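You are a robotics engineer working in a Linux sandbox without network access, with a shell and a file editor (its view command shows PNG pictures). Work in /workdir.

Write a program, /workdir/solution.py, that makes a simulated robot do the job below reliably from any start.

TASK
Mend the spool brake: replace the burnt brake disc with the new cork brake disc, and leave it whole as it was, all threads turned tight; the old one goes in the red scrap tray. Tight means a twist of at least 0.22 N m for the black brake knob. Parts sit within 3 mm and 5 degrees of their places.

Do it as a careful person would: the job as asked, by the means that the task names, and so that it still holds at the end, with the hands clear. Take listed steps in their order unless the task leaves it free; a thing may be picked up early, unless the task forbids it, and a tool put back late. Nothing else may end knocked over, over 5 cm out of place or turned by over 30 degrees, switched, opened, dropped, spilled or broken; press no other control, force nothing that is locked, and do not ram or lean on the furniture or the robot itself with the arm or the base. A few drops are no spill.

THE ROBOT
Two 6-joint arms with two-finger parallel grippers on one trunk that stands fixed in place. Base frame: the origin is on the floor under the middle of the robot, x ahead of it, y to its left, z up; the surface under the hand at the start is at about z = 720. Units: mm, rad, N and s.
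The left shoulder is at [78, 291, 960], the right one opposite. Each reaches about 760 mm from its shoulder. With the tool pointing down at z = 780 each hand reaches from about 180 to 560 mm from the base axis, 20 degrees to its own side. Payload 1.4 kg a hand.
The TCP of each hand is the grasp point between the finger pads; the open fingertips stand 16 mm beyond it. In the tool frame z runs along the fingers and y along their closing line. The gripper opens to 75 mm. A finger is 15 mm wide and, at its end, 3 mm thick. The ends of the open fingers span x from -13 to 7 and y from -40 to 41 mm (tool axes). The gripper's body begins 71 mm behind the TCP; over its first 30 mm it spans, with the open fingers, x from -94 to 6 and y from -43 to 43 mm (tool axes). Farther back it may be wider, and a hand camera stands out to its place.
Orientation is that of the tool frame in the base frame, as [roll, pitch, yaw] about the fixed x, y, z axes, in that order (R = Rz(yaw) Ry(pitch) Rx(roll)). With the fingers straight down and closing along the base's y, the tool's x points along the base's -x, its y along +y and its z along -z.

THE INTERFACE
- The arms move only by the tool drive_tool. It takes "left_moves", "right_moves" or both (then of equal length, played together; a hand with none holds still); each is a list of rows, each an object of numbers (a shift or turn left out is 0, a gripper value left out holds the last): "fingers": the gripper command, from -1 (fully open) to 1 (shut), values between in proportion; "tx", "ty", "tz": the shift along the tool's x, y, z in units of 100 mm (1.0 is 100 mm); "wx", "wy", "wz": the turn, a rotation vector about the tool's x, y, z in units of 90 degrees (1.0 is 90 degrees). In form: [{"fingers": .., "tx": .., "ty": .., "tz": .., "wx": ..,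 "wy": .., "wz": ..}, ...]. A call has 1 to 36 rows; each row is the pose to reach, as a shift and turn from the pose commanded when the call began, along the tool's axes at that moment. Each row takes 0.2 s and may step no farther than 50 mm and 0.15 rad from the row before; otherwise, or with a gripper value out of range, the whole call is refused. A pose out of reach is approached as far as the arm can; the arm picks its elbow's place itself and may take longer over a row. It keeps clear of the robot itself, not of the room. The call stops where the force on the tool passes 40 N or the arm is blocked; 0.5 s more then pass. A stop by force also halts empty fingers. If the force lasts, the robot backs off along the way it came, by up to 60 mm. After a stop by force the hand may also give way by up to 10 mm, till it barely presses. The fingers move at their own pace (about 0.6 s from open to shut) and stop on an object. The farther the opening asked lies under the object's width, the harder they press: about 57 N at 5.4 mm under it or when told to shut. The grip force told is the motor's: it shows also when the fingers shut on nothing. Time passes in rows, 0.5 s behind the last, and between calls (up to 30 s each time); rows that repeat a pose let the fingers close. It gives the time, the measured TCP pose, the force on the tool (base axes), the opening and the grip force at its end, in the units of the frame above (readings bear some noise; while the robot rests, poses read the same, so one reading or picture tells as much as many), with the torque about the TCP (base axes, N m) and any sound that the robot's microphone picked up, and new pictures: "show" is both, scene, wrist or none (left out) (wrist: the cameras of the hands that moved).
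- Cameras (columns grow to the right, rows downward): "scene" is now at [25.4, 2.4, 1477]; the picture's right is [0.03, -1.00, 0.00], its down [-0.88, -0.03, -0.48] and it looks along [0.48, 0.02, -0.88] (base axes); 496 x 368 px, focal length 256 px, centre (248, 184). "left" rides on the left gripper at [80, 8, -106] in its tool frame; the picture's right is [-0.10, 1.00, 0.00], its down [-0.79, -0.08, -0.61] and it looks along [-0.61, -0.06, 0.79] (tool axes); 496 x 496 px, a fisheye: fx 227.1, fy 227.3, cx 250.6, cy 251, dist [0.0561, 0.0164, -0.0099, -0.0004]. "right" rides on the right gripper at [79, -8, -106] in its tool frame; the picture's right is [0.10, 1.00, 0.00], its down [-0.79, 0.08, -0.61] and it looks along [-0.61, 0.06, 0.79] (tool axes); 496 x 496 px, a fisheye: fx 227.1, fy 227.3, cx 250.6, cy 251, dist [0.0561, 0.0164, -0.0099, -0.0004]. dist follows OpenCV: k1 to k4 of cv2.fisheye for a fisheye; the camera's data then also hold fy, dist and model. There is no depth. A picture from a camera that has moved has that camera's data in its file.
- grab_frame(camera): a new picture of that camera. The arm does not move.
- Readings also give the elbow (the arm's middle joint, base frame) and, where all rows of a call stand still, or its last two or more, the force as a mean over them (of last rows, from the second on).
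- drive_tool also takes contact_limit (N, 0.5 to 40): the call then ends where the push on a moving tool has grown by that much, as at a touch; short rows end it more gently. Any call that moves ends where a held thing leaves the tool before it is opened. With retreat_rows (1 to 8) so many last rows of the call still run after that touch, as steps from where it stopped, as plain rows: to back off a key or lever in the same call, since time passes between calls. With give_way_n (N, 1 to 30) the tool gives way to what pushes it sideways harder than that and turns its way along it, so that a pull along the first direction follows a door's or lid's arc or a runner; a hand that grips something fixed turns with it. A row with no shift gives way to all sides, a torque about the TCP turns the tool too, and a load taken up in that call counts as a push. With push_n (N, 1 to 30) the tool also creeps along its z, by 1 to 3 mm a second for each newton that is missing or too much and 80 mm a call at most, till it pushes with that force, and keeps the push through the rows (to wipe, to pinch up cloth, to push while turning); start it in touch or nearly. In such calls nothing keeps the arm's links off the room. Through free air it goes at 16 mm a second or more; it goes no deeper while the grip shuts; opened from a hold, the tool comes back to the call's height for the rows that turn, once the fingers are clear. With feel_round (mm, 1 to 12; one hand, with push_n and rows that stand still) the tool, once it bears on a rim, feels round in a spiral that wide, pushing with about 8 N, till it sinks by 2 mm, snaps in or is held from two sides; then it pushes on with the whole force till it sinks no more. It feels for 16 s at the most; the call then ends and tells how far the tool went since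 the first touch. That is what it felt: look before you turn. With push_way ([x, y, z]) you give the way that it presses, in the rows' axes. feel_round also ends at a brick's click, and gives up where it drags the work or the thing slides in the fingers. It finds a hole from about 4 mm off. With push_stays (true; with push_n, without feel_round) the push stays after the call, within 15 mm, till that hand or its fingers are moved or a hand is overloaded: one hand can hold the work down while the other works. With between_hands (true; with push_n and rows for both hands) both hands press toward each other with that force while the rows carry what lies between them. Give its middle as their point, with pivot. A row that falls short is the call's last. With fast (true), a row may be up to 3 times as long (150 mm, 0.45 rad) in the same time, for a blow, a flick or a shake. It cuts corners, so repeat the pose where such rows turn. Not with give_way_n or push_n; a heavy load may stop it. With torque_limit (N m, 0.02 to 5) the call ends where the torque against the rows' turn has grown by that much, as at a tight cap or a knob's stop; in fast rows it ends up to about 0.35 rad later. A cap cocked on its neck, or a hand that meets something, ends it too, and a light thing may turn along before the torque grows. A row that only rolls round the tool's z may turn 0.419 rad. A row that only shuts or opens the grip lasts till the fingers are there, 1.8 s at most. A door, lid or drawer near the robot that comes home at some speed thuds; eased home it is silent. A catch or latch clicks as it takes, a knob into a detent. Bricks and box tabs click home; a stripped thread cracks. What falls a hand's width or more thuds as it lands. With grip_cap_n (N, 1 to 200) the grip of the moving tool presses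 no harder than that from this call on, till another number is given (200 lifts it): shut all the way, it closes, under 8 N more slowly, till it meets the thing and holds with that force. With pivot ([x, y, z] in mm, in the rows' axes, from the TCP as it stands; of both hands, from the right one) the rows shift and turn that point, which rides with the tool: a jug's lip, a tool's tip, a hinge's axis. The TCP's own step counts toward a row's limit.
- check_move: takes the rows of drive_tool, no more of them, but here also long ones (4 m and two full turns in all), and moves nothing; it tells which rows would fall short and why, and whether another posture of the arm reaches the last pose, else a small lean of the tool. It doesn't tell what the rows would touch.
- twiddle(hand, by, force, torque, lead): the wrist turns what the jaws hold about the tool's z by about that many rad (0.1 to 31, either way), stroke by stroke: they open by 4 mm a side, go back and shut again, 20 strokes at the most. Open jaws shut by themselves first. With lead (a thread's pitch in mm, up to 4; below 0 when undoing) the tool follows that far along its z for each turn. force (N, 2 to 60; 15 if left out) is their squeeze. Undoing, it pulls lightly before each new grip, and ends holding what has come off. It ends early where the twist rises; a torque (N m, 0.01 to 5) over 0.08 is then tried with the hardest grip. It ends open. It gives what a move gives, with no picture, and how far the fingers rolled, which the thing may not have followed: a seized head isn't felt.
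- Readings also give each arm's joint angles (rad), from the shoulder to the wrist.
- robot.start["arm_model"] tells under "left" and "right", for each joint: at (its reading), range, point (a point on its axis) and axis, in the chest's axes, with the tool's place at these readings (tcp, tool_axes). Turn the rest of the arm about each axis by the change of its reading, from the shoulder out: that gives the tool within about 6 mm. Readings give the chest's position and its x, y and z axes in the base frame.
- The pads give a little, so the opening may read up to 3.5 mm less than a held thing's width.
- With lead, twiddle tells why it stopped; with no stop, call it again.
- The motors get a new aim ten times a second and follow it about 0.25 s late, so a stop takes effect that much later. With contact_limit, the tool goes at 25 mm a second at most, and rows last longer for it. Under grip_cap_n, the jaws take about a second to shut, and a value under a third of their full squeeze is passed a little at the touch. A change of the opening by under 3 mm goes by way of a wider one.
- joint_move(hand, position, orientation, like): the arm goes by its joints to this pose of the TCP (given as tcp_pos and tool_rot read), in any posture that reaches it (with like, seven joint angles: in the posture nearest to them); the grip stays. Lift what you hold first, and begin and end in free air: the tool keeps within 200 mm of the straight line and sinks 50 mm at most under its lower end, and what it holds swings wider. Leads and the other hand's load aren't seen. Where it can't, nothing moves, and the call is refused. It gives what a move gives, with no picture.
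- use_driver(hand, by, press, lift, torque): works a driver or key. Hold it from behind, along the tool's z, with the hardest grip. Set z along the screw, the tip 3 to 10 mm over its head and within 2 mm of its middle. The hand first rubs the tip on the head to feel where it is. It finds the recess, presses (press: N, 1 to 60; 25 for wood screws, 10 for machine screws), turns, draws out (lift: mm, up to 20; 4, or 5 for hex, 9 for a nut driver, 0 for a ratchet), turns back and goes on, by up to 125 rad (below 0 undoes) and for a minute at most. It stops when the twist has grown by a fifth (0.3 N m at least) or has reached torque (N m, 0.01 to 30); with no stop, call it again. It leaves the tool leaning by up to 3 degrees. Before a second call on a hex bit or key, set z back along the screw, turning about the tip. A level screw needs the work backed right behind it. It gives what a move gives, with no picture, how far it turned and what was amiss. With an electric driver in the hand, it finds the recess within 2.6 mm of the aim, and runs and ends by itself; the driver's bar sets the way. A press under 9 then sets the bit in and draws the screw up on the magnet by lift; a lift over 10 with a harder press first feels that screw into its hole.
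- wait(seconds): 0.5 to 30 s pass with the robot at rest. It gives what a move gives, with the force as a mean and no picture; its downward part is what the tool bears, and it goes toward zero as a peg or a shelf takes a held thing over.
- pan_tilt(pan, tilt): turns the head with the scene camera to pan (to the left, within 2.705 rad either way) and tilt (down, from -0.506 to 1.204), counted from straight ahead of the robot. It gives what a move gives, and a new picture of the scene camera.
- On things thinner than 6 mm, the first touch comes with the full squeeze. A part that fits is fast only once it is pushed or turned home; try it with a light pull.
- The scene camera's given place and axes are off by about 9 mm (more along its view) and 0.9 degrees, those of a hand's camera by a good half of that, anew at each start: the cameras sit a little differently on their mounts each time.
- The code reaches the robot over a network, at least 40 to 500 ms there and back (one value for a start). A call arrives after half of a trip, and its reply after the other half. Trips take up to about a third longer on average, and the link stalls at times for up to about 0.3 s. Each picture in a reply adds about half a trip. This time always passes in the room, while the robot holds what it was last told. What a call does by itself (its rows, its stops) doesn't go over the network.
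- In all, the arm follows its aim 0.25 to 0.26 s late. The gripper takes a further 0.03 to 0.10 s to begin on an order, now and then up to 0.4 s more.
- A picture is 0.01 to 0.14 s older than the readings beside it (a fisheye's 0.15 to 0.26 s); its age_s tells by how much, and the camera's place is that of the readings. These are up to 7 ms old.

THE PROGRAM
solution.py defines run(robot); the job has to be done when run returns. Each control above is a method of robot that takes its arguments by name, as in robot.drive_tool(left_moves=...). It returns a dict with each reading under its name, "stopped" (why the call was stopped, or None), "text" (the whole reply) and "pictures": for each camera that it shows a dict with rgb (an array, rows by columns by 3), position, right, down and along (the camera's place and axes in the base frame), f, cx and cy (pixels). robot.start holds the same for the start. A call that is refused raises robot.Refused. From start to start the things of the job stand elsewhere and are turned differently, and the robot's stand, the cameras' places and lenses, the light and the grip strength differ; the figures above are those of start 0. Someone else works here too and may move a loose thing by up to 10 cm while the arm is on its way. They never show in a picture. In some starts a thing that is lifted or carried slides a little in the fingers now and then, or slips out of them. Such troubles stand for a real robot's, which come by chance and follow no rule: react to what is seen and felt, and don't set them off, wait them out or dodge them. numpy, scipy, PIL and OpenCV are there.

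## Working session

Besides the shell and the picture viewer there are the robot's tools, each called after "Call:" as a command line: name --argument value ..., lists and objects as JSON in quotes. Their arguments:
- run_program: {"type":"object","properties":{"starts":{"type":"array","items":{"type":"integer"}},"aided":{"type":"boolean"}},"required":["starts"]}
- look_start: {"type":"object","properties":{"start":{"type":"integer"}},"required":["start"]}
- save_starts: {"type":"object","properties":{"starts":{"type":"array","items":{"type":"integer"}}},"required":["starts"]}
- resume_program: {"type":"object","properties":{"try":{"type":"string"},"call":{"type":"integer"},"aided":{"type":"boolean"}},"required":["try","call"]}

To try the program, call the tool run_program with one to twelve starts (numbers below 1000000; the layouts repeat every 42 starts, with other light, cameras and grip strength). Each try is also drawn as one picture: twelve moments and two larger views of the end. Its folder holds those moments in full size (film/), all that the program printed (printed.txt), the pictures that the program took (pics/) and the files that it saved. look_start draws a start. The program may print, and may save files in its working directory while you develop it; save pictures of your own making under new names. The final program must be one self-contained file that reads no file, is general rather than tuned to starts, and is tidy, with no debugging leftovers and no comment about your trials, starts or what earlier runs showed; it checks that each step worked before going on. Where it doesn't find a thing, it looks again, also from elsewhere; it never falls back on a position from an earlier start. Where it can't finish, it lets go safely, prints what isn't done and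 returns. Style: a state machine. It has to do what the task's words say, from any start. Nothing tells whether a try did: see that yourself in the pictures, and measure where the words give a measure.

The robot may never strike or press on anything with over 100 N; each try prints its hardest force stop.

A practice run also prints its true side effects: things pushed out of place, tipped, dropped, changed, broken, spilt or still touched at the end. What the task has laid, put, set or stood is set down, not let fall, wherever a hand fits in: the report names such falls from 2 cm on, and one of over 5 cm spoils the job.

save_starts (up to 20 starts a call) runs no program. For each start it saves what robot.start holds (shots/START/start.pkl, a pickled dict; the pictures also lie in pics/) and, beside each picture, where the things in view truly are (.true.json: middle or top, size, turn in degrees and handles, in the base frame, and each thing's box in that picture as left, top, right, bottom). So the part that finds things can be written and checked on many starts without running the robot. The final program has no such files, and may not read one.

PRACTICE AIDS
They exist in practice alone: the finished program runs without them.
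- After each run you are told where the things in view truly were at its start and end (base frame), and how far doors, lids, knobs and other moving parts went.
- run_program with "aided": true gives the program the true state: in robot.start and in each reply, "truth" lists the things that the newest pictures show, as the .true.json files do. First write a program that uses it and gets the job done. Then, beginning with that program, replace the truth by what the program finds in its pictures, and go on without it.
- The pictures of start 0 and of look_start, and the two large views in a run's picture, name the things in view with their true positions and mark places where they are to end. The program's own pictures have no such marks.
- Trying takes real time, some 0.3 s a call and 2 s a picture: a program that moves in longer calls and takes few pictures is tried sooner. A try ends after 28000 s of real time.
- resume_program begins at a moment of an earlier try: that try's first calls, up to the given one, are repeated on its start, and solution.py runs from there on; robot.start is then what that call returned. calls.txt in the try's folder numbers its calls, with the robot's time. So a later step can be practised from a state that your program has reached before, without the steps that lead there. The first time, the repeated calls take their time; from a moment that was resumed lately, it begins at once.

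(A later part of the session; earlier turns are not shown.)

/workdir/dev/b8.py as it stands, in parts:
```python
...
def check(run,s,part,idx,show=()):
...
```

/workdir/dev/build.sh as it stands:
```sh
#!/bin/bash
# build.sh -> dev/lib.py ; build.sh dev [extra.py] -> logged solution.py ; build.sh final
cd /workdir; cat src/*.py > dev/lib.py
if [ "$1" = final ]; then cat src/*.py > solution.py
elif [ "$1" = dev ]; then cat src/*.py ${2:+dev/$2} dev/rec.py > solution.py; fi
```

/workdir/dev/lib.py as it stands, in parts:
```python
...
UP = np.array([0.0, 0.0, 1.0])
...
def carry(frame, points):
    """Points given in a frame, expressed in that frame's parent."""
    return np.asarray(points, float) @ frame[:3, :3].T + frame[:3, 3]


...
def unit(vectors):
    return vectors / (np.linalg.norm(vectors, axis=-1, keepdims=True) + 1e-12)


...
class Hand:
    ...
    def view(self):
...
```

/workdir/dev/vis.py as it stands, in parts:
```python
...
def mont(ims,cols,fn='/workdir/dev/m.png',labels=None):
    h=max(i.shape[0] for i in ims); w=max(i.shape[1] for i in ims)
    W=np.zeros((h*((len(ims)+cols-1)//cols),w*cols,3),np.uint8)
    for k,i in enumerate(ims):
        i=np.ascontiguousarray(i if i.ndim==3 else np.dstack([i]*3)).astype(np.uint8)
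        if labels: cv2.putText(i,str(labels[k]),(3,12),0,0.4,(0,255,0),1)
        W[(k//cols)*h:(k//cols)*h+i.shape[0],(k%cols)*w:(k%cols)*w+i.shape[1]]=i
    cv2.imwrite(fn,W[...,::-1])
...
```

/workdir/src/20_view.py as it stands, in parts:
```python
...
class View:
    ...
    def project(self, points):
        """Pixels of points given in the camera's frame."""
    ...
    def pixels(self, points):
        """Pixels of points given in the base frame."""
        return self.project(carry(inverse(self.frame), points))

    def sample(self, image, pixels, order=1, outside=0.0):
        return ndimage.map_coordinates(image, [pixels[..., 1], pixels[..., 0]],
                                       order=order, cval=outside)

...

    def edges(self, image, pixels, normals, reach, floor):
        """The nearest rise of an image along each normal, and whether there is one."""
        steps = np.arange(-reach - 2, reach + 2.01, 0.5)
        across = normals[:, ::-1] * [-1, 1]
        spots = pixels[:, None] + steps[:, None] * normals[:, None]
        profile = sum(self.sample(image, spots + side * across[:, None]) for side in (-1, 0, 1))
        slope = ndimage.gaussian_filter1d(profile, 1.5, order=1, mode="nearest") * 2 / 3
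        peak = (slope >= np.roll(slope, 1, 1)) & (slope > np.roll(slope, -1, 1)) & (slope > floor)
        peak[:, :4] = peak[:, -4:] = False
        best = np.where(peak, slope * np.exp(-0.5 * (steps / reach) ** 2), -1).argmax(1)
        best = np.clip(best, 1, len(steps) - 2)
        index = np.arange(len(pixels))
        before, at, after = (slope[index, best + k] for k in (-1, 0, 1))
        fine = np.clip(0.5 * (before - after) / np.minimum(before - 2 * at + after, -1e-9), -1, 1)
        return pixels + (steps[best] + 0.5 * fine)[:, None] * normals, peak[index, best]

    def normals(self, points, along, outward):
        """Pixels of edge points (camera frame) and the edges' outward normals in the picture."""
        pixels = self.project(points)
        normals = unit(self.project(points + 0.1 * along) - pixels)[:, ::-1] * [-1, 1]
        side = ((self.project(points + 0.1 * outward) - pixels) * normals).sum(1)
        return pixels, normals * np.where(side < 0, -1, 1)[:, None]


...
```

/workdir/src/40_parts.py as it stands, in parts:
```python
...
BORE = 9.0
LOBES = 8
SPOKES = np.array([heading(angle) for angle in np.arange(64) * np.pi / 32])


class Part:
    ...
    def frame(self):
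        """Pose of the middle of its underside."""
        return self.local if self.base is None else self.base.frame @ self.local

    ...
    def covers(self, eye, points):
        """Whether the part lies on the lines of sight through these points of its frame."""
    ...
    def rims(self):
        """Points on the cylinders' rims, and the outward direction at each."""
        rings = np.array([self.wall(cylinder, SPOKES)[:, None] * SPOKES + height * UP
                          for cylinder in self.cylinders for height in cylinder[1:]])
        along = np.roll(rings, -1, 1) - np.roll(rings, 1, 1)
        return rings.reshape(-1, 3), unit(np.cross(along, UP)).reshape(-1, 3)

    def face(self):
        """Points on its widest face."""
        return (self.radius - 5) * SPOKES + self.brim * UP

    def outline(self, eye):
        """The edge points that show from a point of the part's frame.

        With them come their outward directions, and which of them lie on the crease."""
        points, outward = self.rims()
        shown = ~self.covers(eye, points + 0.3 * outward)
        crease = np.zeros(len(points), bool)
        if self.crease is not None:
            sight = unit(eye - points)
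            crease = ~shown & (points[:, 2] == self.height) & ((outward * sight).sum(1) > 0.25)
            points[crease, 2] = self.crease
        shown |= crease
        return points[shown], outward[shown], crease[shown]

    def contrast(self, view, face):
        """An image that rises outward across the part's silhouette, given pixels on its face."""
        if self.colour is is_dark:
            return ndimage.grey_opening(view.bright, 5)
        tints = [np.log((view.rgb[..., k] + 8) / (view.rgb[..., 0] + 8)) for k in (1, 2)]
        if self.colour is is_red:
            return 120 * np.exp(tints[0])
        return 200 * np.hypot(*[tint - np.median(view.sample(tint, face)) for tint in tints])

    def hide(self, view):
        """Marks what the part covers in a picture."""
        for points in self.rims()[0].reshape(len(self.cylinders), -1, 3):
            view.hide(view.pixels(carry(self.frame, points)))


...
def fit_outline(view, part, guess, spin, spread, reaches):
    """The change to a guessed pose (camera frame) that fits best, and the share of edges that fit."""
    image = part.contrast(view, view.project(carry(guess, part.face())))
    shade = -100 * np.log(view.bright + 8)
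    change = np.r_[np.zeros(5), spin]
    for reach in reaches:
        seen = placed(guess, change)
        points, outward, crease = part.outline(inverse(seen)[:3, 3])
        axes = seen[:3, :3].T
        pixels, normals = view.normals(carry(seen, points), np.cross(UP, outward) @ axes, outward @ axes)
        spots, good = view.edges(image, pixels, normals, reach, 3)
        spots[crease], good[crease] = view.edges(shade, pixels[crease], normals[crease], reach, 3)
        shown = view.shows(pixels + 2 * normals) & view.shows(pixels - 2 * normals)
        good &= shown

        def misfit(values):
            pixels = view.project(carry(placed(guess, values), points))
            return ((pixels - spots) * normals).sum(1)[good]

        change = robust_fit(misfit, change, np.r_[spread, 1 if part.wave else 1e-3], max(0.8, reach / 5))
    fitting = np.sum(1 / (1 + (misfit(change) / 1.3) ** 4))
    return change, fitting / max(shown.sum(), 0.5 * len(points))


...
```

View /workdir/dev/m.png

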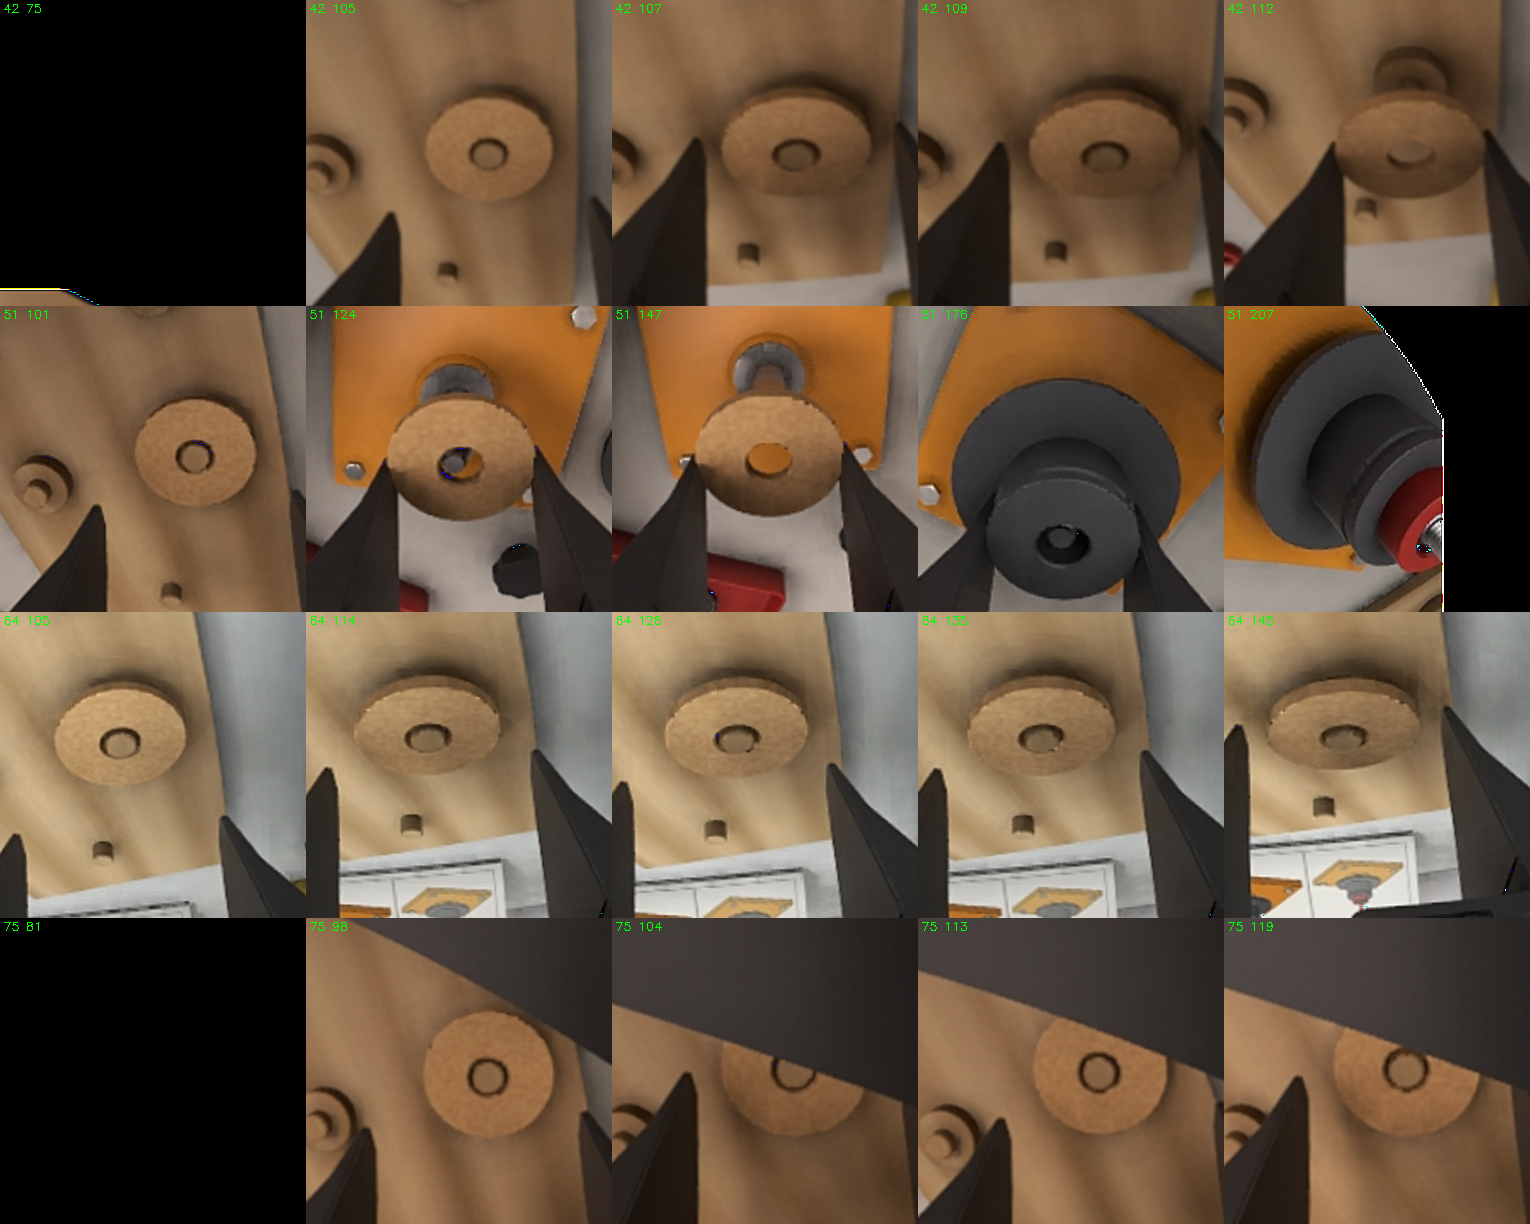

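```bash
cd /workdir && python - <<'EOF'
import re
p='src/20_view.py'; s=open(p).read()
old=s[s.index("    def edges(self"):s.index("        peak = (slope")]
new='''    def edges(self, image, pixels, normals, reach, floor):
        """The nearest edge along each normal, and whether there is one.

        An edge is a rise of a plain image, or any change of an image that has several layers."""
        steps = np.arange(-reach - 2, reach + 2.01, 0.5)
        across = normals[:, ::-1] * [-1, 1]
        spots = pixels[:, None] + steps[:, None] * normals[:, None]
        profiles = [sum(self.sample(layer, spots + side * across[:, None]) for side in (-1, 0, 1))
                    for layer in image.reshape(-1, *self.bright.shape)]
        slopes = ndimage.gaussian_filter1d(profiles, 1.5, order=1, mode="nearest") * 2 / 3
        slope = slopes[0] if len(slopes) == 1 else np.linalg.norm(slopes, axis=0)
'''
s=s.replace(old,new); open(p,'w').write(s)

p='src/40_parts.py'; s=open(p).read()
old=s[s.index("    def outline(self"):s.index("    def hide(self, view):")]
new='''    def outline(self, eye):
        """The edge points that show from a point of the part's frame.

        With them come their outward directions, and which of them lie on the crease."""
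        points, outward = self.rims()
        shown = ~self.covers(eye, points + 0.3 * outward)
        crease = np.zeros(len(points), bool)
        if self.crease is not None:
            sight = unit(eye - points)
            crease = ~shown & (points[:, 2] == self.height) & ((outward * sight).sum(1) > 0.25)
            points[crease, 2] = self.crease
        shown |= crease
        points, outward, crease = points[shown], outward[shown], crease[shown]
        if self.colour is is_cork:
            points = np.vstack([points, BORE * SPOKES[::2] + self.height * UP])
            outward, crease = np.vstack([outward, -SPOKES[::2]]), np.r_[crease, np.zeros(32, bool)]
        return points, outward, crease

    def contrast(self, view):
        """An image in which the part's edges stand out."""
        if self.colour is is_dark:
            return ndimage.grey_opening(view.bright, 5)
        red, green, blue = np.log(view.rgb + 8).transpose(2, 0, 1)
        if self.colour is is_red:
            return 120 * np.exp(green - red)
        return np.array([WEIGHTS[0] * red, WEIGHTS[1] * (green - red), WEIGHTS[2] * (blue - red)])

'''
s=s.replace(old,new)
s=s.replace("image = part.contrast(view, view.project(carry(guess, part.face())))","image = part.contrast(view)")
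s=s.replace("LOBES = 8\n","LOBES = 8\nWEIGHTS = [100, 200, 100]\n")
open(p,'w').write(s)
EOF
cd dev; ./build.sh; python b5.py; python - <<'EOF'
from b8 import *
ims=check(14,51,cork,range(105,118),(105,106,116))
ims+=check(14,51,cork,range(132,152),(137,))
ims+=check(14,42,cork,range(112,121),(112,113,115))
mont(ims,7,fn='/workdir/dev/m2.png')
EOF
```

```text
44 5 d236 q0.91/0.91 z734.4/734.3 sl1.8 bad0.45 | 44 6 d182 q0.85/0.85 z735.4/735.4 sl1.8 bad0.41 | 45 5 d236 q0.92/0.91 z741.4/741.5 sl2.8 bad0.37 | 45 6 d180 q0.90/0.90 z742.6/742.6 sl2.8 bad0.48 | 50 5 d235 q0.92/0.92 z733.4/733.2 sl1.1 bad0.40 | 50 6 d179 q0.90/0.90 z734.1/734.1 sl0.4 bad0.31 | 51 5 d281 q0.95/0.95 z737.2/736.9 sl2.8 bad0.46 | 56 5 d283 q0.96/0.96 z744.0/743.9 sl1.2 bad0.48 | 57 5 d281 q0.81/0.81 z746.1/746.0 sl2.0 bad0.41 | 59 5 d236 q0.91/0.91 z742.3/742.2 sl3.6 bad0.40 | 59 6 d179 q0.85/0.85 z743.0/743.0 sl3.8 bad0.30 | 64 5 d236 q0.88/0.88 z731.3/731.5 sl6.4 bad0.39 | 64 6 d180 q0.93/0.93 z731.7/731.8 sl6.4 bad0.39 | 77 5 d235 q0.93/0.93 z747.8/747.5 sl6.8 bad0.41 | 77 6 d179 q0.82/0.82 z747.9/747.9 sl6.4 bad0.38 | 42 5 d275 q1.00/1.00 z742.6/742.5 sl1.5 bad0.34 | 42 105 d176 q0.87/0.87 z739.7/739.7 sl2.3 bad0.34 | 42 106 d159 q0.91/0.91 z739.0/739.0 sl2.8 bad0.31 | 42 107 d147 q0.92/0.92 z739.9/739.9 sl1.8 bad0.28 | 42 108 d144 q0.92/0.92 z740.5/740.5 sl2.1 bad0.28 | 42 109 d145 q0.91/0.91 z740.3/740.3 sl1.9 bad0.26 | 42 110 d146 q0.90/0.90 z740.5/740.5 sl2.2 bad0.26 | 51 5 d269 q1.00/1.00 z739.0/739.0 sl1.7 bad0.39 | 51 101 d179 q0.88/0.88 z733.8/733.7 sl4.1 bad0.25 | 51 102 d159 q0.87/0.88 z734.4/734.4 sl3.3 bad0.25 | 51 103 d144 q0.90/0.90 z735.0/735.0 sl3.2 bad0.24 | 64 5 d264 q0.99/0.99 z737.8/737.7 sl1.6 bad0.34 | 64 105 d172 q0.94/0.94 z731.7/731.7 sl2.7 bad0.43 | 64 106 d155 q0.93/0.93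 z731.2/731.2 sl3.3 bad0.43 | 64 107 d152 q0.64/0.95 z730.0/731.0 sl3.3 bad0.27 | 64 108 d143 q0.00/0.22 z742.0/743.7 sl1.5 bad0.45 | 64 111 d267 q0.99/0.99 z739.4/739.5 sl2.0 bad0.38 | 64 112 d170 q0.95/0.95 z732.0/732.0 sl2.8 bad0.42 | 75 98 d170 q0.98/0.98 z740.5/740.5 sl3.1 bad0.18 | 75 99 d151 q0.39/0.38 z736.5/737.0 sl14.9 bad0.21 | 75 103 d166 q0.84/0.84 z740.6/740.5 sl4.2 bad0.24 | 75 104 d150 q0.38/0.40 z737.3/737.3 sl14.2 bad0.25 | 75 108 d165 q0.78/0.78 z740.4/740.5 sl4.3 bad0.19 | 75 109 d150 q0.39/0.32 z739.7/742.3 sl8.6 bad0.27 | 75 113 d166 q0.77/0.77 z740.7/740.8 sl4.3 bad0.22
14 51 cork disc true local [  2.4   0.4  16.1] lean 0.5 side 0.5 sd 0.65
105 q0.86 [ 2.4 -0.5 -3.3] [ 1.6 -3.3] | 106 q0.87 [ 0.8 -0.4 -1.2] [ 1.6 -0.7] | 107 q0.84 [ 0.6 -0.4 -0.9] [ 2.0 -0.7] | 108 q0.84 [ 0.6 -0.4 -0.9] [ 1.9 -0.5] | 109 q0.85 [ 0.5 -0.4 -0.8] [ 1.8 -0.5] | 110 q0.88 [ 0.6 -0.4 -1.0] [ 1.7 -0.7] | 111 q0.83 [ 0.7 -0.4 -1.0] [ 1.9 -0.6] | 113 q0.85 [ 0.2 -0.3 -0.4] [ 1.7 -0.1] | 114 q0.82 [ 0.6 -0.4 -0.9] [ 1.9 -0.5] | 115 q0.84 [ 0.7 -0.4 -1.0] [ 1.9 -0.6] | 116 q0.86 [ 0.3 -0.3 -0.5] [ 1.0 -0.2] | 117 q0.78 [ 0.2 -0.3 -0.2] [ 1.9 -0.2]
14 51 cork disc true local [ 2.0 -0.2 16.8] lean 0.7 side -1.1 sd 0.56
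132 q0.85 [-0.1  0.4  0.1] [-0.4 -0.2] | 133 q0.85 [ 0.4  0.2 -0.6] [ 0.1 -0.9] | 134 q0.85 [ 0.4  0.2 -0.6] [ 0.2 -0.9] | 135 q0.85 [ 0.6  0.2 -0.9] [-0.2 -1.2] | 136 q0.86 [ 0.2  0.3 -0.2] [-0.6 -0.6] | 137 q0.77 [ 0.1  0.3  0.0] [-0.2 -1.1] | 139 q0.83 [ 0.1  0.2 -0.2] [-0.1 -0.6] | 140 q0.81 [-0.2  0.3  0.3] [-0.3 -0.1] | 141 q0.79 [-0.0  0.3 -0.0] [-0.4 -0.3] | 142 q0.82 [-0.3  0.3  0.3] [-0.4 -0.1] | 143 q0.87 [ 0.2  0.4 -0.3] [-0.4 -0.6] | 144 q0.80 [ 0.7  0.3 -0.8] [-0.0 -1.9] | 146 q0.82 [ 0.2  0.2 -0.4] [ 0.1 -0.7] | 147 q0.83 [-0.1  0.3  0.1] [ 0.0 -0.2] | 148 q0.83 [ 0.3  0.2 -0.4] [ 0.2 -0.7] | 149 q0.84 [ 0.3  0.2 -0.4] [ 0.1 -0.7] | 150 q0.83 [ 0.3  0.2 -0.4] [ 0.1 -0.7] | 151 q0.83 [ 0.2  0.3 -0.4] [-0.1 -0.7]
14 42 cork disc true local [-0.1  0.6 17.7] lean 14.2 side -2.5 sd 0.45
112 q0.87 [-0.7 -0.7  0.1] [-2.7  0.8] | 113 q0.84 [ 0.5 -0.7 -1.0] [-3.1  0.9] | 114 q0.88 [-0.2 -0.7 -0.5] [-3.1  1.1] | 115 q0.88 [-0.5 -0.7 -0.1] [-3.1  1.5] | 116 q0.85 [-0.4 -0.7 -0.2] [-3.1  1.5] | 117 q0.85 [ 0.1 -0.7 -0.7] [-3.1  1.4] | 118 q0.89 [-0.5 -0.7 -0.1] [-3.0  1.8] | 119 q0.85 [-0.5 -0.8 -0.1] [-2.9  1.7] | 120 q0.81 [-0.3 -0.7 -0.4] [-2.9  1.5]
```

View /workdir/dev/m.png

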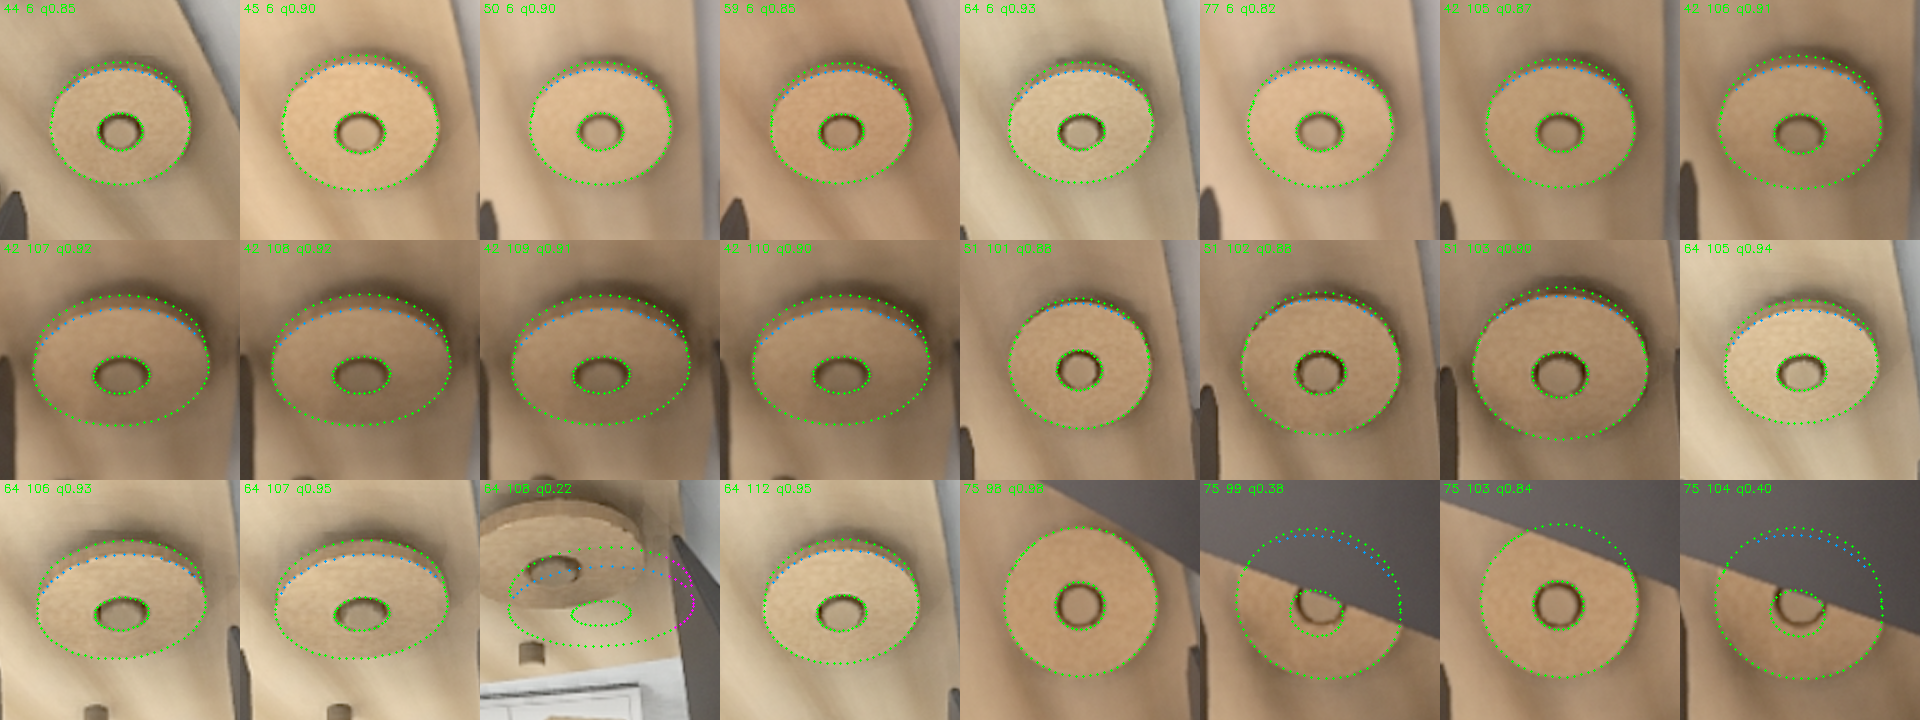

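```bash
cd /workdir; sed -n 1,400p runs/014_start51/out.txt | cut -c1-175 | awk 'NR<=135'
```

```text
  0    0 STATE survey
  3    7 STATE search
  5   19 STATE unscrew_knob
  8   34  route knob right lean 13.0 cost 7 veer 0 to [ 374. -172.] off [ 13.2 -20.4  -3.7] [-4.9  1.   0.1] mount True
 10   39   home miss [ 0.7 -1.1  0.4] F [ 0.6 -0.1 -0.3] lag [-1.4 -1.4 -1.3]
 11   41   home miss [ 1.1 -0.6 -0.7] F [0.4 0.3 0.1] lag [-0.6 -1.7 -2.1]
 64  249    load knob q0.93 w 41.6 [ 1.3  0.2 24.1] 9.1 at [-2.8  1.1 98.5] TRUE [-2, 0, 100] t0 y-76
 64  249 STATE park_knob
 65  255    load knob q0.95 w 41.6 [ 1.2  0.1 24.2] 8.5 at [121.4 -90.7  49.5] TRUE [110, -80, 54] t5 y-147
 68  261   let go knob TRUE [111, -85, 0] t0 y-148
 68  261    part knob q0.93 [121.3 -97.7  -2.2] slant 0.9 TRUE [111, -85, 0] t0 y-148
 68  261 STATE park_bush
 69  265  route bush right lean 13.0 cost 9 veer 0 to [ 450. -132.] off [ 14.5 -18.8  -4.3] [-5.1  0.9  1. ] mount True
 70  268   home miss [ 0.3 -3.  -2.6] F [-0.3  0.3 -0.1] lag [ 0.9 -2.9 -3.6]
 71  270   home miss [-0.4  1.5 -0.2] F [-0.2 -0.2  0.8] lag [ 1.1 -1.7 -3.7]
 73  274    load bush q1.00 w 30.8 [ 0.9  0.  24. ] 10.1 at [ 0.1 -0.6 99.6] TRUE [-1, -2, 101] t1 y-65
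 74  278    load bush q1.00 w 30.6 [ 1.1  0.  23.3] 12.2 at [197.4 -51.9  50.8] TRUE [188, -43, 54] t4 y-91
 77  284   let go bush TRUE [188, -47, 0] t0 y-91
 77  284    part bush q1.00 [197.9 -56.5  -2.1] slant 1.5 TRUE [188, -47, 0] t0 y-91
 77  284 STATE park_hub
 80  299  route hub left lean 7.0 cost 7 veer 0 to [394. -32.] off [12.9 18.3 -4.2] [2.8 1.9 1.1] mount True
 82  304   home miss [-0.4 -1.   0.9] F [ 0.5  0.5 -0.2] lag [-0.6 -0.3 -3.6]
 83  306   home miss [-0.7 -0.5  0.3] F [ 0.1  1.2 -0.7] lag [-0.6  0.  -3.4]
 85  311    load hub q0.88 w 49.4 [ 2.6  0.  29.2] 5.7 at [-0.2  2.7 95.7] TRUE [-1, 1, 95] t1 y-66
 86  314    load hub q1.00 w 49.4 [ 2.6  0.1 29.3] 6.3 at [141.2  45.8  45.9] TRUE [135, 40, 48] t1 y-47
 89  321   let go hub TRUE [136, 40, 0] t0 y-47
 89  321    part hub q1.00 [142.9  45.9  -1.8] slant 1.6 TRUE [136, 40, 0] t0 y-47
 89  321 STATE scrap_burnt_disc
 91  333  route burnt disc right lean -8.0 cost 8 veer 12 to [ 276.9 -305.1] off [ 17.3 -15.8   2.4] [-4.8  1.   1.4] mount True
 92  337   home miss [-0.6  0.3  1.9] F [0.4 0.1 1.8] lag [ 0.8 -2.7 -3.3]
 93  339   home miss [-0.4  0.2 -0.7] F [0.4 0.1 0.9] lag [ 0.8 -2.7 -4.1]
 95  344    load burnt disc q1.00 w 54.3 [ 0.3  0.2 13.5] -5.6 at [ -0.1  -1.7 100.2] TRUE [-1, -1, 99] t0 y-65
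 96  348    load burnt disc q1.00 w 54.3 [ 0.3  0.1 14.3] -7.2 at [  37.7 -227.7   51.9] TRUE [26, -210, 55] t3 y-127
 99  355   let go burnt disc TRUE [7, -225, 4] t0 y-129
 99  355    part burnt disc q1.00 [  18.6 -246.2    1.4] slant 2.2 TRUE [7, -225, 4] t0 y-129
 99  355 STATE fit_cork_disc
101  364    part cork disc q1.00 [ 35.3 296.1  15.4] slant 2.9 TRUE [27, 280, 22] t0 y-101
101  364  route cork disc left lean 0.0 cost 17 veer 0 to [253. -77.] off [15.  20.3 -4.8] [3.3 1.5 1.4] mount True
102  367    part cork disc q0.92 [ 34.3 294.9  15.2] slant 2.8 TRUE [27, 280, 22] t0 y-101
102  367   home miss [ 0.7 -0.6  0.6] F [-0.1  0.5 -0.7] lag [-0.1 -0.6 -1.2]
103  369    part cork disc q0.94 [ 33.8 293.9  15.9] slant 3.3 TRUE [27, 280, 22] t0 y-101
103  369   home miss [-1.5 -0.3 -0.6] F [ 0.  -1.4  0.4] lag [-1.1  0.2 -2.5]
105  372    load cork disc q0.54 w 53.7 [ 1.5  0.  15. ] 0.0 at [ 32.2 294.5  46. ] TRUE [24, 281, 52] t0 y-101
106  376    load cork disc q0.76 w 53.7 [ 4.6  0.4 14.3] -3.7 at [  0.1   3.2 104.4] TRUE [1, -2, 103] t0 y-144
107  378    load cork disc q0.78 w 53.7 [ 5.1  0.5 13.5] -3.4 at [-0.3  0.3 88.9] TRUE [2, -4, 86] t4 y-145
108  380    load cork disc q0.76 w 53.7 [ 5.1  0.5 13.4] -3.5 at [ 0.1  1.6 86.8] TRUE [1, -1, 83] t4 y-145
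109  382    load cork disc q0.78 w 53.7 [ 5.2  0.5 13.5] -3.4 at [-0.  -1.2 90.5] TRUE [1, -4, 87] t4 y-145
110  384    load cork disc q0.76 w 53.7 [ 4.9  0.4 13.8] -3.6 at [ 0.6 -1.5 89.7] TRUE [1, -4, 86] t4 y-144
111  385    load cork disc q0.74 w 53.7 [ 5.2  0.4 13.3] -3.1 at [-2.4  2.6 84.6] TRUE [-2, 0, 81] t5 y-145
111  385   home miss [ 3.4 -2.1  4.5] F [ 1.  -0.9 -0.1] lag [ 0.7 -1.5  2.8]
111  385 TROUBLE the cork disc does not line up with the spindle
111  385 STATE recover
112  387 STATE fit_cork_disc
113  389    load cork disc q0.76 w 53.6 [ 4.9  0.4 13.8] -3.5 at [-1.1  0.5 97.9] TRUE [0, -2, 95] t4 y-145
114  391    load cork disc q0.80 w 53.6 [ 5.3  0.6 13.3] -3.1 at [ 0.6 -0.1 93.7] TRUE [2, -3, 90] t3 y-145
115  393    load cork disc q0.76 w 53.6 [ 5.   0.4 13.7] -3.4 at [ 0.1 -0.  88.8] TRUE [2, -2, 85] t4 y-144
115  393   home miss [ 0.3 -0.   0.3] F [-1.7  0.9 -0.6] lag [ 0.5 -0.4 -1.8]
116  395    load cork disc q0.76 w 53.6 [ 5.4  0.4 12.8] -2.9 at [-0.6  1.7 70.5] TRUE [1, -1, 66] t4 y-144
116  395   home miss [ 0.8 -1.8  0.6] F [-1.9  2.9  0.9] lag [ 1.  -1.8 -0.4]
117  397    load cork disc q0.53 w 53.6 [-0.1  0.8 25.7] -1.6 at [ 0.6 -3.1 21. ] TRUE [0, -1, 31] t4 y-144
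118  400    load cork disc q0.57 w 53.6 [ 0.7  0.8 21.8] -4.2 at [ 0.5 -1.6 25.8] TRUE [0, 0, 30] t2 y-144
119  401    load cork disc q0.43 w 53.6 [ 0.7  0.8 21.8] -4.2 at [ 0.2  0.2 35.2] TRUE [0, 0, 41] t4 y-144
119  401 TROUBLE the cork disc does not show in the hand
119  401 STATE recover
120  404 STATE fit_cork_disc
121  406    load cork disc q0.64 w 53.6 [ 3.4 -0.4 15.1] -2.2 at [ -4.    0.8 106.6] TRUE [-4, -4, 106] t5 y-133
122  408    load cork disc q0.70 w 53.6 [ 3.3 -0.4 15.8] -4.8 at [ 0.4  1.  86.1] TRUE [2, 1, 85] t4 y-132
123  410    load cork disc q0.72 w 53.6 [ 4.1 -0.4 14.1] -1.5 at [ 0.9 -0.9 96.5] TRUE [4, -3, 94] t4 y-132
124  412    load cork disc q0.70 w 53.6 [ 3.1 -0.4 16. ] -5.3 at [-0.1  1.6 80.9] TRUE [1, 2, 79] t4 y-132
125  414    load cork disc q0.74 w 53.6 [ 3.8 -0.5 14.7] -2.3 at [ 0.9 -1.5 95.8] TRUE [3, -4, 94] t5 y-132
126  416    load cork disc q0.72 w 53.6 [ 3.  -0.3 16.1] -5.5 at [-0.   1.  83.2] TRUE [1, 1, 82] t4 y-132
126  416   home miss [ 0.9 -2.1  6.3] F [ 1.2 -2.2 -0.4] lag [-0.1 -1.3  2.8]
127  418    load cork disc q0.52 w 53.6 [ 3.1 -0.4 16. ] -5.9 at [ 0.  -1.4 75.8] TRUE [1, -3, 75] t5 y-132
128  419    load cork disc q0.52 w 53.6 [ 4.  -0.1 14.6] -5.3 at [-1.4  0.1 71.7] TRUE [0, -2, 70] t7 y-132
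128  419   home miss [ 1.1  0.8 -1.1] F [-1.9  2.4  0.7] lag [ 1.2  0.6 -1.3]
129  422    load cork disc q0.64 w 53.6 [ 5.6  0.5 13.4] 5.4 at [-1.7  0.9 34.3] TRUE [0, 0, 31] t7 y-132
130  424    load cork disc q0.51 w 53.6 [ 5.6  0.5 13.4] 5.4 at [-1.6  0.3 24.9] TRUE [0, 0, 20] t4 y-132
130  424 TROUBLE the cork disc does not show in the hand
130  424 STATE recover
131  426 STATE fit_cork_disc
132  428    load cork disc q0.68 w 53.6 [ 4.7  0.4 14.3] -2.8 at [ 0.8  0.6 97. ] TRUE [2, 0, 92] t4 y-144
133  430    load cork disc q0.76 w 53.6 [ 5.1  0.6 13.7] -3.4 at [ 0.3 -0.9 94. ] TRUE [3, -5, 92] t2 y-144
134  432    load cork disc q0.76 w 53.6 [ 4.7  0.4 14.1] -3.8 at [-0.9 -0.4 87.8] TRUE [0, -4, 86] t4 y-144
134  432   home miss [0.5 1.1 0.5] F [-0.6  1.3 -0.5] lag [ 0.1 -0.3 -0.4]
135  434    load cork disc q0.78 w 53.6 [ 4.7  0.2 14. ] -3.8 at [-0.2 -1.2 74.9] TRUE [0, -3, 72] t4 y-144
136  436    load cork disc q0.80 w 53.6 [ 4.8  0.2 13.7] -3.9 at [-1.   0.6 69.8] TRUE [0, -2, 67] t5 y-144
136  436   home miss [ 1.4 -0.8  0.9] F [0.4 0.1 0.4] lag [ 1.1  0.3 -2.7]
137  439    load cork disc q0.53 w 53.6 [ 4.8  0.2 13.7] -3.9 at [-1.3  1.6 30. ] TRUE [0, -1, 27] t5 y-144
137  439 TROUBLE the cork disc does not show in the hand
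137  439 STATE recover
138  441 STATE fit_cork_disc
139  443    load cork disc q0.76 w 53.6 [ 4.9  0.4 14. ] -3.6 at [ 0.5  1.6 96.8] TRUE [2, -1, 93] t5 y-155
140  445    load cork disc q0.76 w 53.6 [ 5.   0.4 14. ] -3.6 at [ 0.5 -0.6 91.9] TRUE [0, -4, 89] t5 y-156
141  447    load cork disc q0.76 w 53.6 [ 5.   0.4 13.9] -3.6 at [ 0.2  0.  91.3] TRUE [0, -4, 88] t5 y-156
142  449    load cork disc q0.78 w 53.6 [ 5.1  0.5 13.8] -3.6 at [ 0.  -0.8 89.2] TRUE [-1, -4, 86] t4 y-156
142  449   home miss [-0.2  0.  -0.2] F [1.7 0.4 0. ] lag [-0.9 -0.  -1.2]
143  451    load cork disc q0.82 w 53.6 [ 5.3  0.4 13.1] -3.1 at [ 0.1  1.1 73.4] TRUE [-1, -3, 70] t5 y-156
143  451   home miss [ 0.8  0.4 -2.3] F [-1.5  4.4 -0.1] lag [-1.2 -0.9 -2.9]
144  454    load cork disc q0.49 w 53.6 [ 5.3  0.4 13.1] -3.1 at [-0.3  1.2 30.2] TRUE [0, -1, 27] t5 y-156
144  454 TROUBLE the cork disc does not show in the hand
144  454 STATE recover
145  456 STATE fit_cork_disc
146  458    load cork disc q0.76 w 53.6 [ 5.1  0.5 13.7] -3.3 at [-0.2 -0.  97.5] TRUE [-2, -4, 94] t4 y-145
147  460    load cork disc q0.73 w 53.6 [ 4.8  0.5 14.2] -4.2 at [ 0.4 -1.4 95.4] TRUE [1, -4, 93] t3 y-144
148  462    load cork disc q0.76 w 53.6 [ 4.6  0.3 14.3] -3.9 at [-1.4  1.9 84.9] TRUE [-1, -1, 82] t5 y-144
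149  464    load cork disc q0.76 w 53.6 [ 4.8  0.4 14. ] -3.8 at [ 0.3  0.2 87.4] TRUE [1, -2, 84] t5 y-144
150  465    load cork disc q0.76 w 53.6 [ 5.1  0.5 13.6] -3.5 at [ 0.6 -0.1 88.6] TRUE [1, -2, 85] t5 y-144
150  465   home miss [-0.2 -0.2  1. ] F [ 2.  -5.2  0.2] lag [ 0.4 -0.6  2.8]
151  468    load cork disc q0.74 w 53.6 [ 4.8  0.3 13.9] -3.7 at [-0.  -0.8 73.8] TRUE [2, -3, 71] t4 y-144
151  468   home miss [-1.   0.2 -3.2] F [-2.3  3.7  0.2] lag [ 0.3 -0.3 -0.4]
152  470    load cork disc q0.45 w 53.6 [ 4.   0.4 12.3] -8.1 at [-1.5 -0.6 34.8] TRUE [0, 0, 31] t5 y-144
153  472    load cork disc q0.62 w 53.6 [-0.4  0.9 21.5] -8.1 at [ 0.9  0.7 19.7] TRUE [0, 0, 25] t9 y-144
154  474    load cork disc q0.58 w 53.6 [-0.7  1.  22.1] -8.8 at [ 1.3 -1.8 20.2] TRUE [0, 0, 26] t9 y-144
155  476    load cork disc q0.57 w 53.6 [ 0.7  0.6 19.7] -8.3 at [ 0.3 -0.6 30.8] TRUE [0, 0, 35] t9 y-144
155  476   home miss [-1.   0.5 -1. ] F [ 1.  -0.3 -0.7] lag [ 0.9 -0.8  8. ]
156  478    load cork disc q0.56 w 53.6 [ 1.5  0.4 18.3] -7.3 at [ 0.  -0.3 32.3] TRUE [0, 0, 35] t9 y-144
157  481    load cork disc q0.58 w 53.6 [-0.8  1.  21.4] -9.4 at [ 2.2 -2.1 15.2] TRUE [0, 0, 21] t8 y-144
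158  482    load cork disc q0.64 w 53.6 [-0.1  1.  20.8] -7.0 at [ 1.5 -0.3 16.4] TRUE [0, 0, 21] t9 y-144
158  482   home miss [-1.6  1.6  1.7] F [-1.2  2.2  1.2] lag [-1.8  1.3 -3.1]
160  486   let go cork disc TRUE [0, 0, 18] t0 y-144
160  486   seated cork disc True q0.75 TRUE [0, 0, 18] t0 y-144
160  486 STATE fit_hub
162  499    part hub q1.00 [145.5  38.9   2.1] slant 1.1 TRUE [136, 40, 0] t0 y-47
162  499  route hub right lean 0.0 cost 4 veer 0 to [253. -77.] off [ 19.6 -17.8   1.6] [-4.8  0.9  1.4] mount True
163  501    part hub q1.00 [146.6  36.8   1.8] slant 1.2 TRUE [136, 40, 0] t0 y-47
164  503    part hub q1.00 [146.6  36.7   2. ] slant 1.3 TRUE [136, 40, 0] t0 y-47
164  503   home miss [-0.  -0.1  1.3] F [0.6 0.7 0.4] lag [ 2.1 -2.6 -3.2]
165  505    part hub q1.00 [144.4  37.6   1.9] slant 1.3 TRUE [136, 40, 0] t0 y-47
166  506    part hub q1.00 [144.9  38.4   2.5] slant 1.4 TRUE [136, 40, 0] t0 y-47
167  508    part hub q1.00 [144.3  38.7   2.9] slant 1.4 TRUE [136, 40, 0] t0 y-47
168  510    part hub q1.00 [144.5  39.3   3.1] slant 1.1 TRUE [136, 40, 0] t0 y-47
168  510   home miss [-0.1  0.6  0.9] F [ 1.5  0.9 -0.3] lag [1.4 0.1 1.4]
170  513    load hub q1.00 w 48.9 [ 1.1  0.1 29.8] 0.4 at [144.   38.4  32.8] TRUE [135, 40, 30] t0 y-47
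171  516    load hub q1.00 w 48.9 [ 1.2  0.1 29.7] 0.3 at [ -0.8   0.2 100.3] TRUE [-5, 0, 98] t1 y-36
172  518    load hub q1.00 w 48.9 [ 1.1  0.1 29.8] 0.2 at [-1.9  0.2 90.4] TRUE [-2, 3, 90] t1 y-36
```

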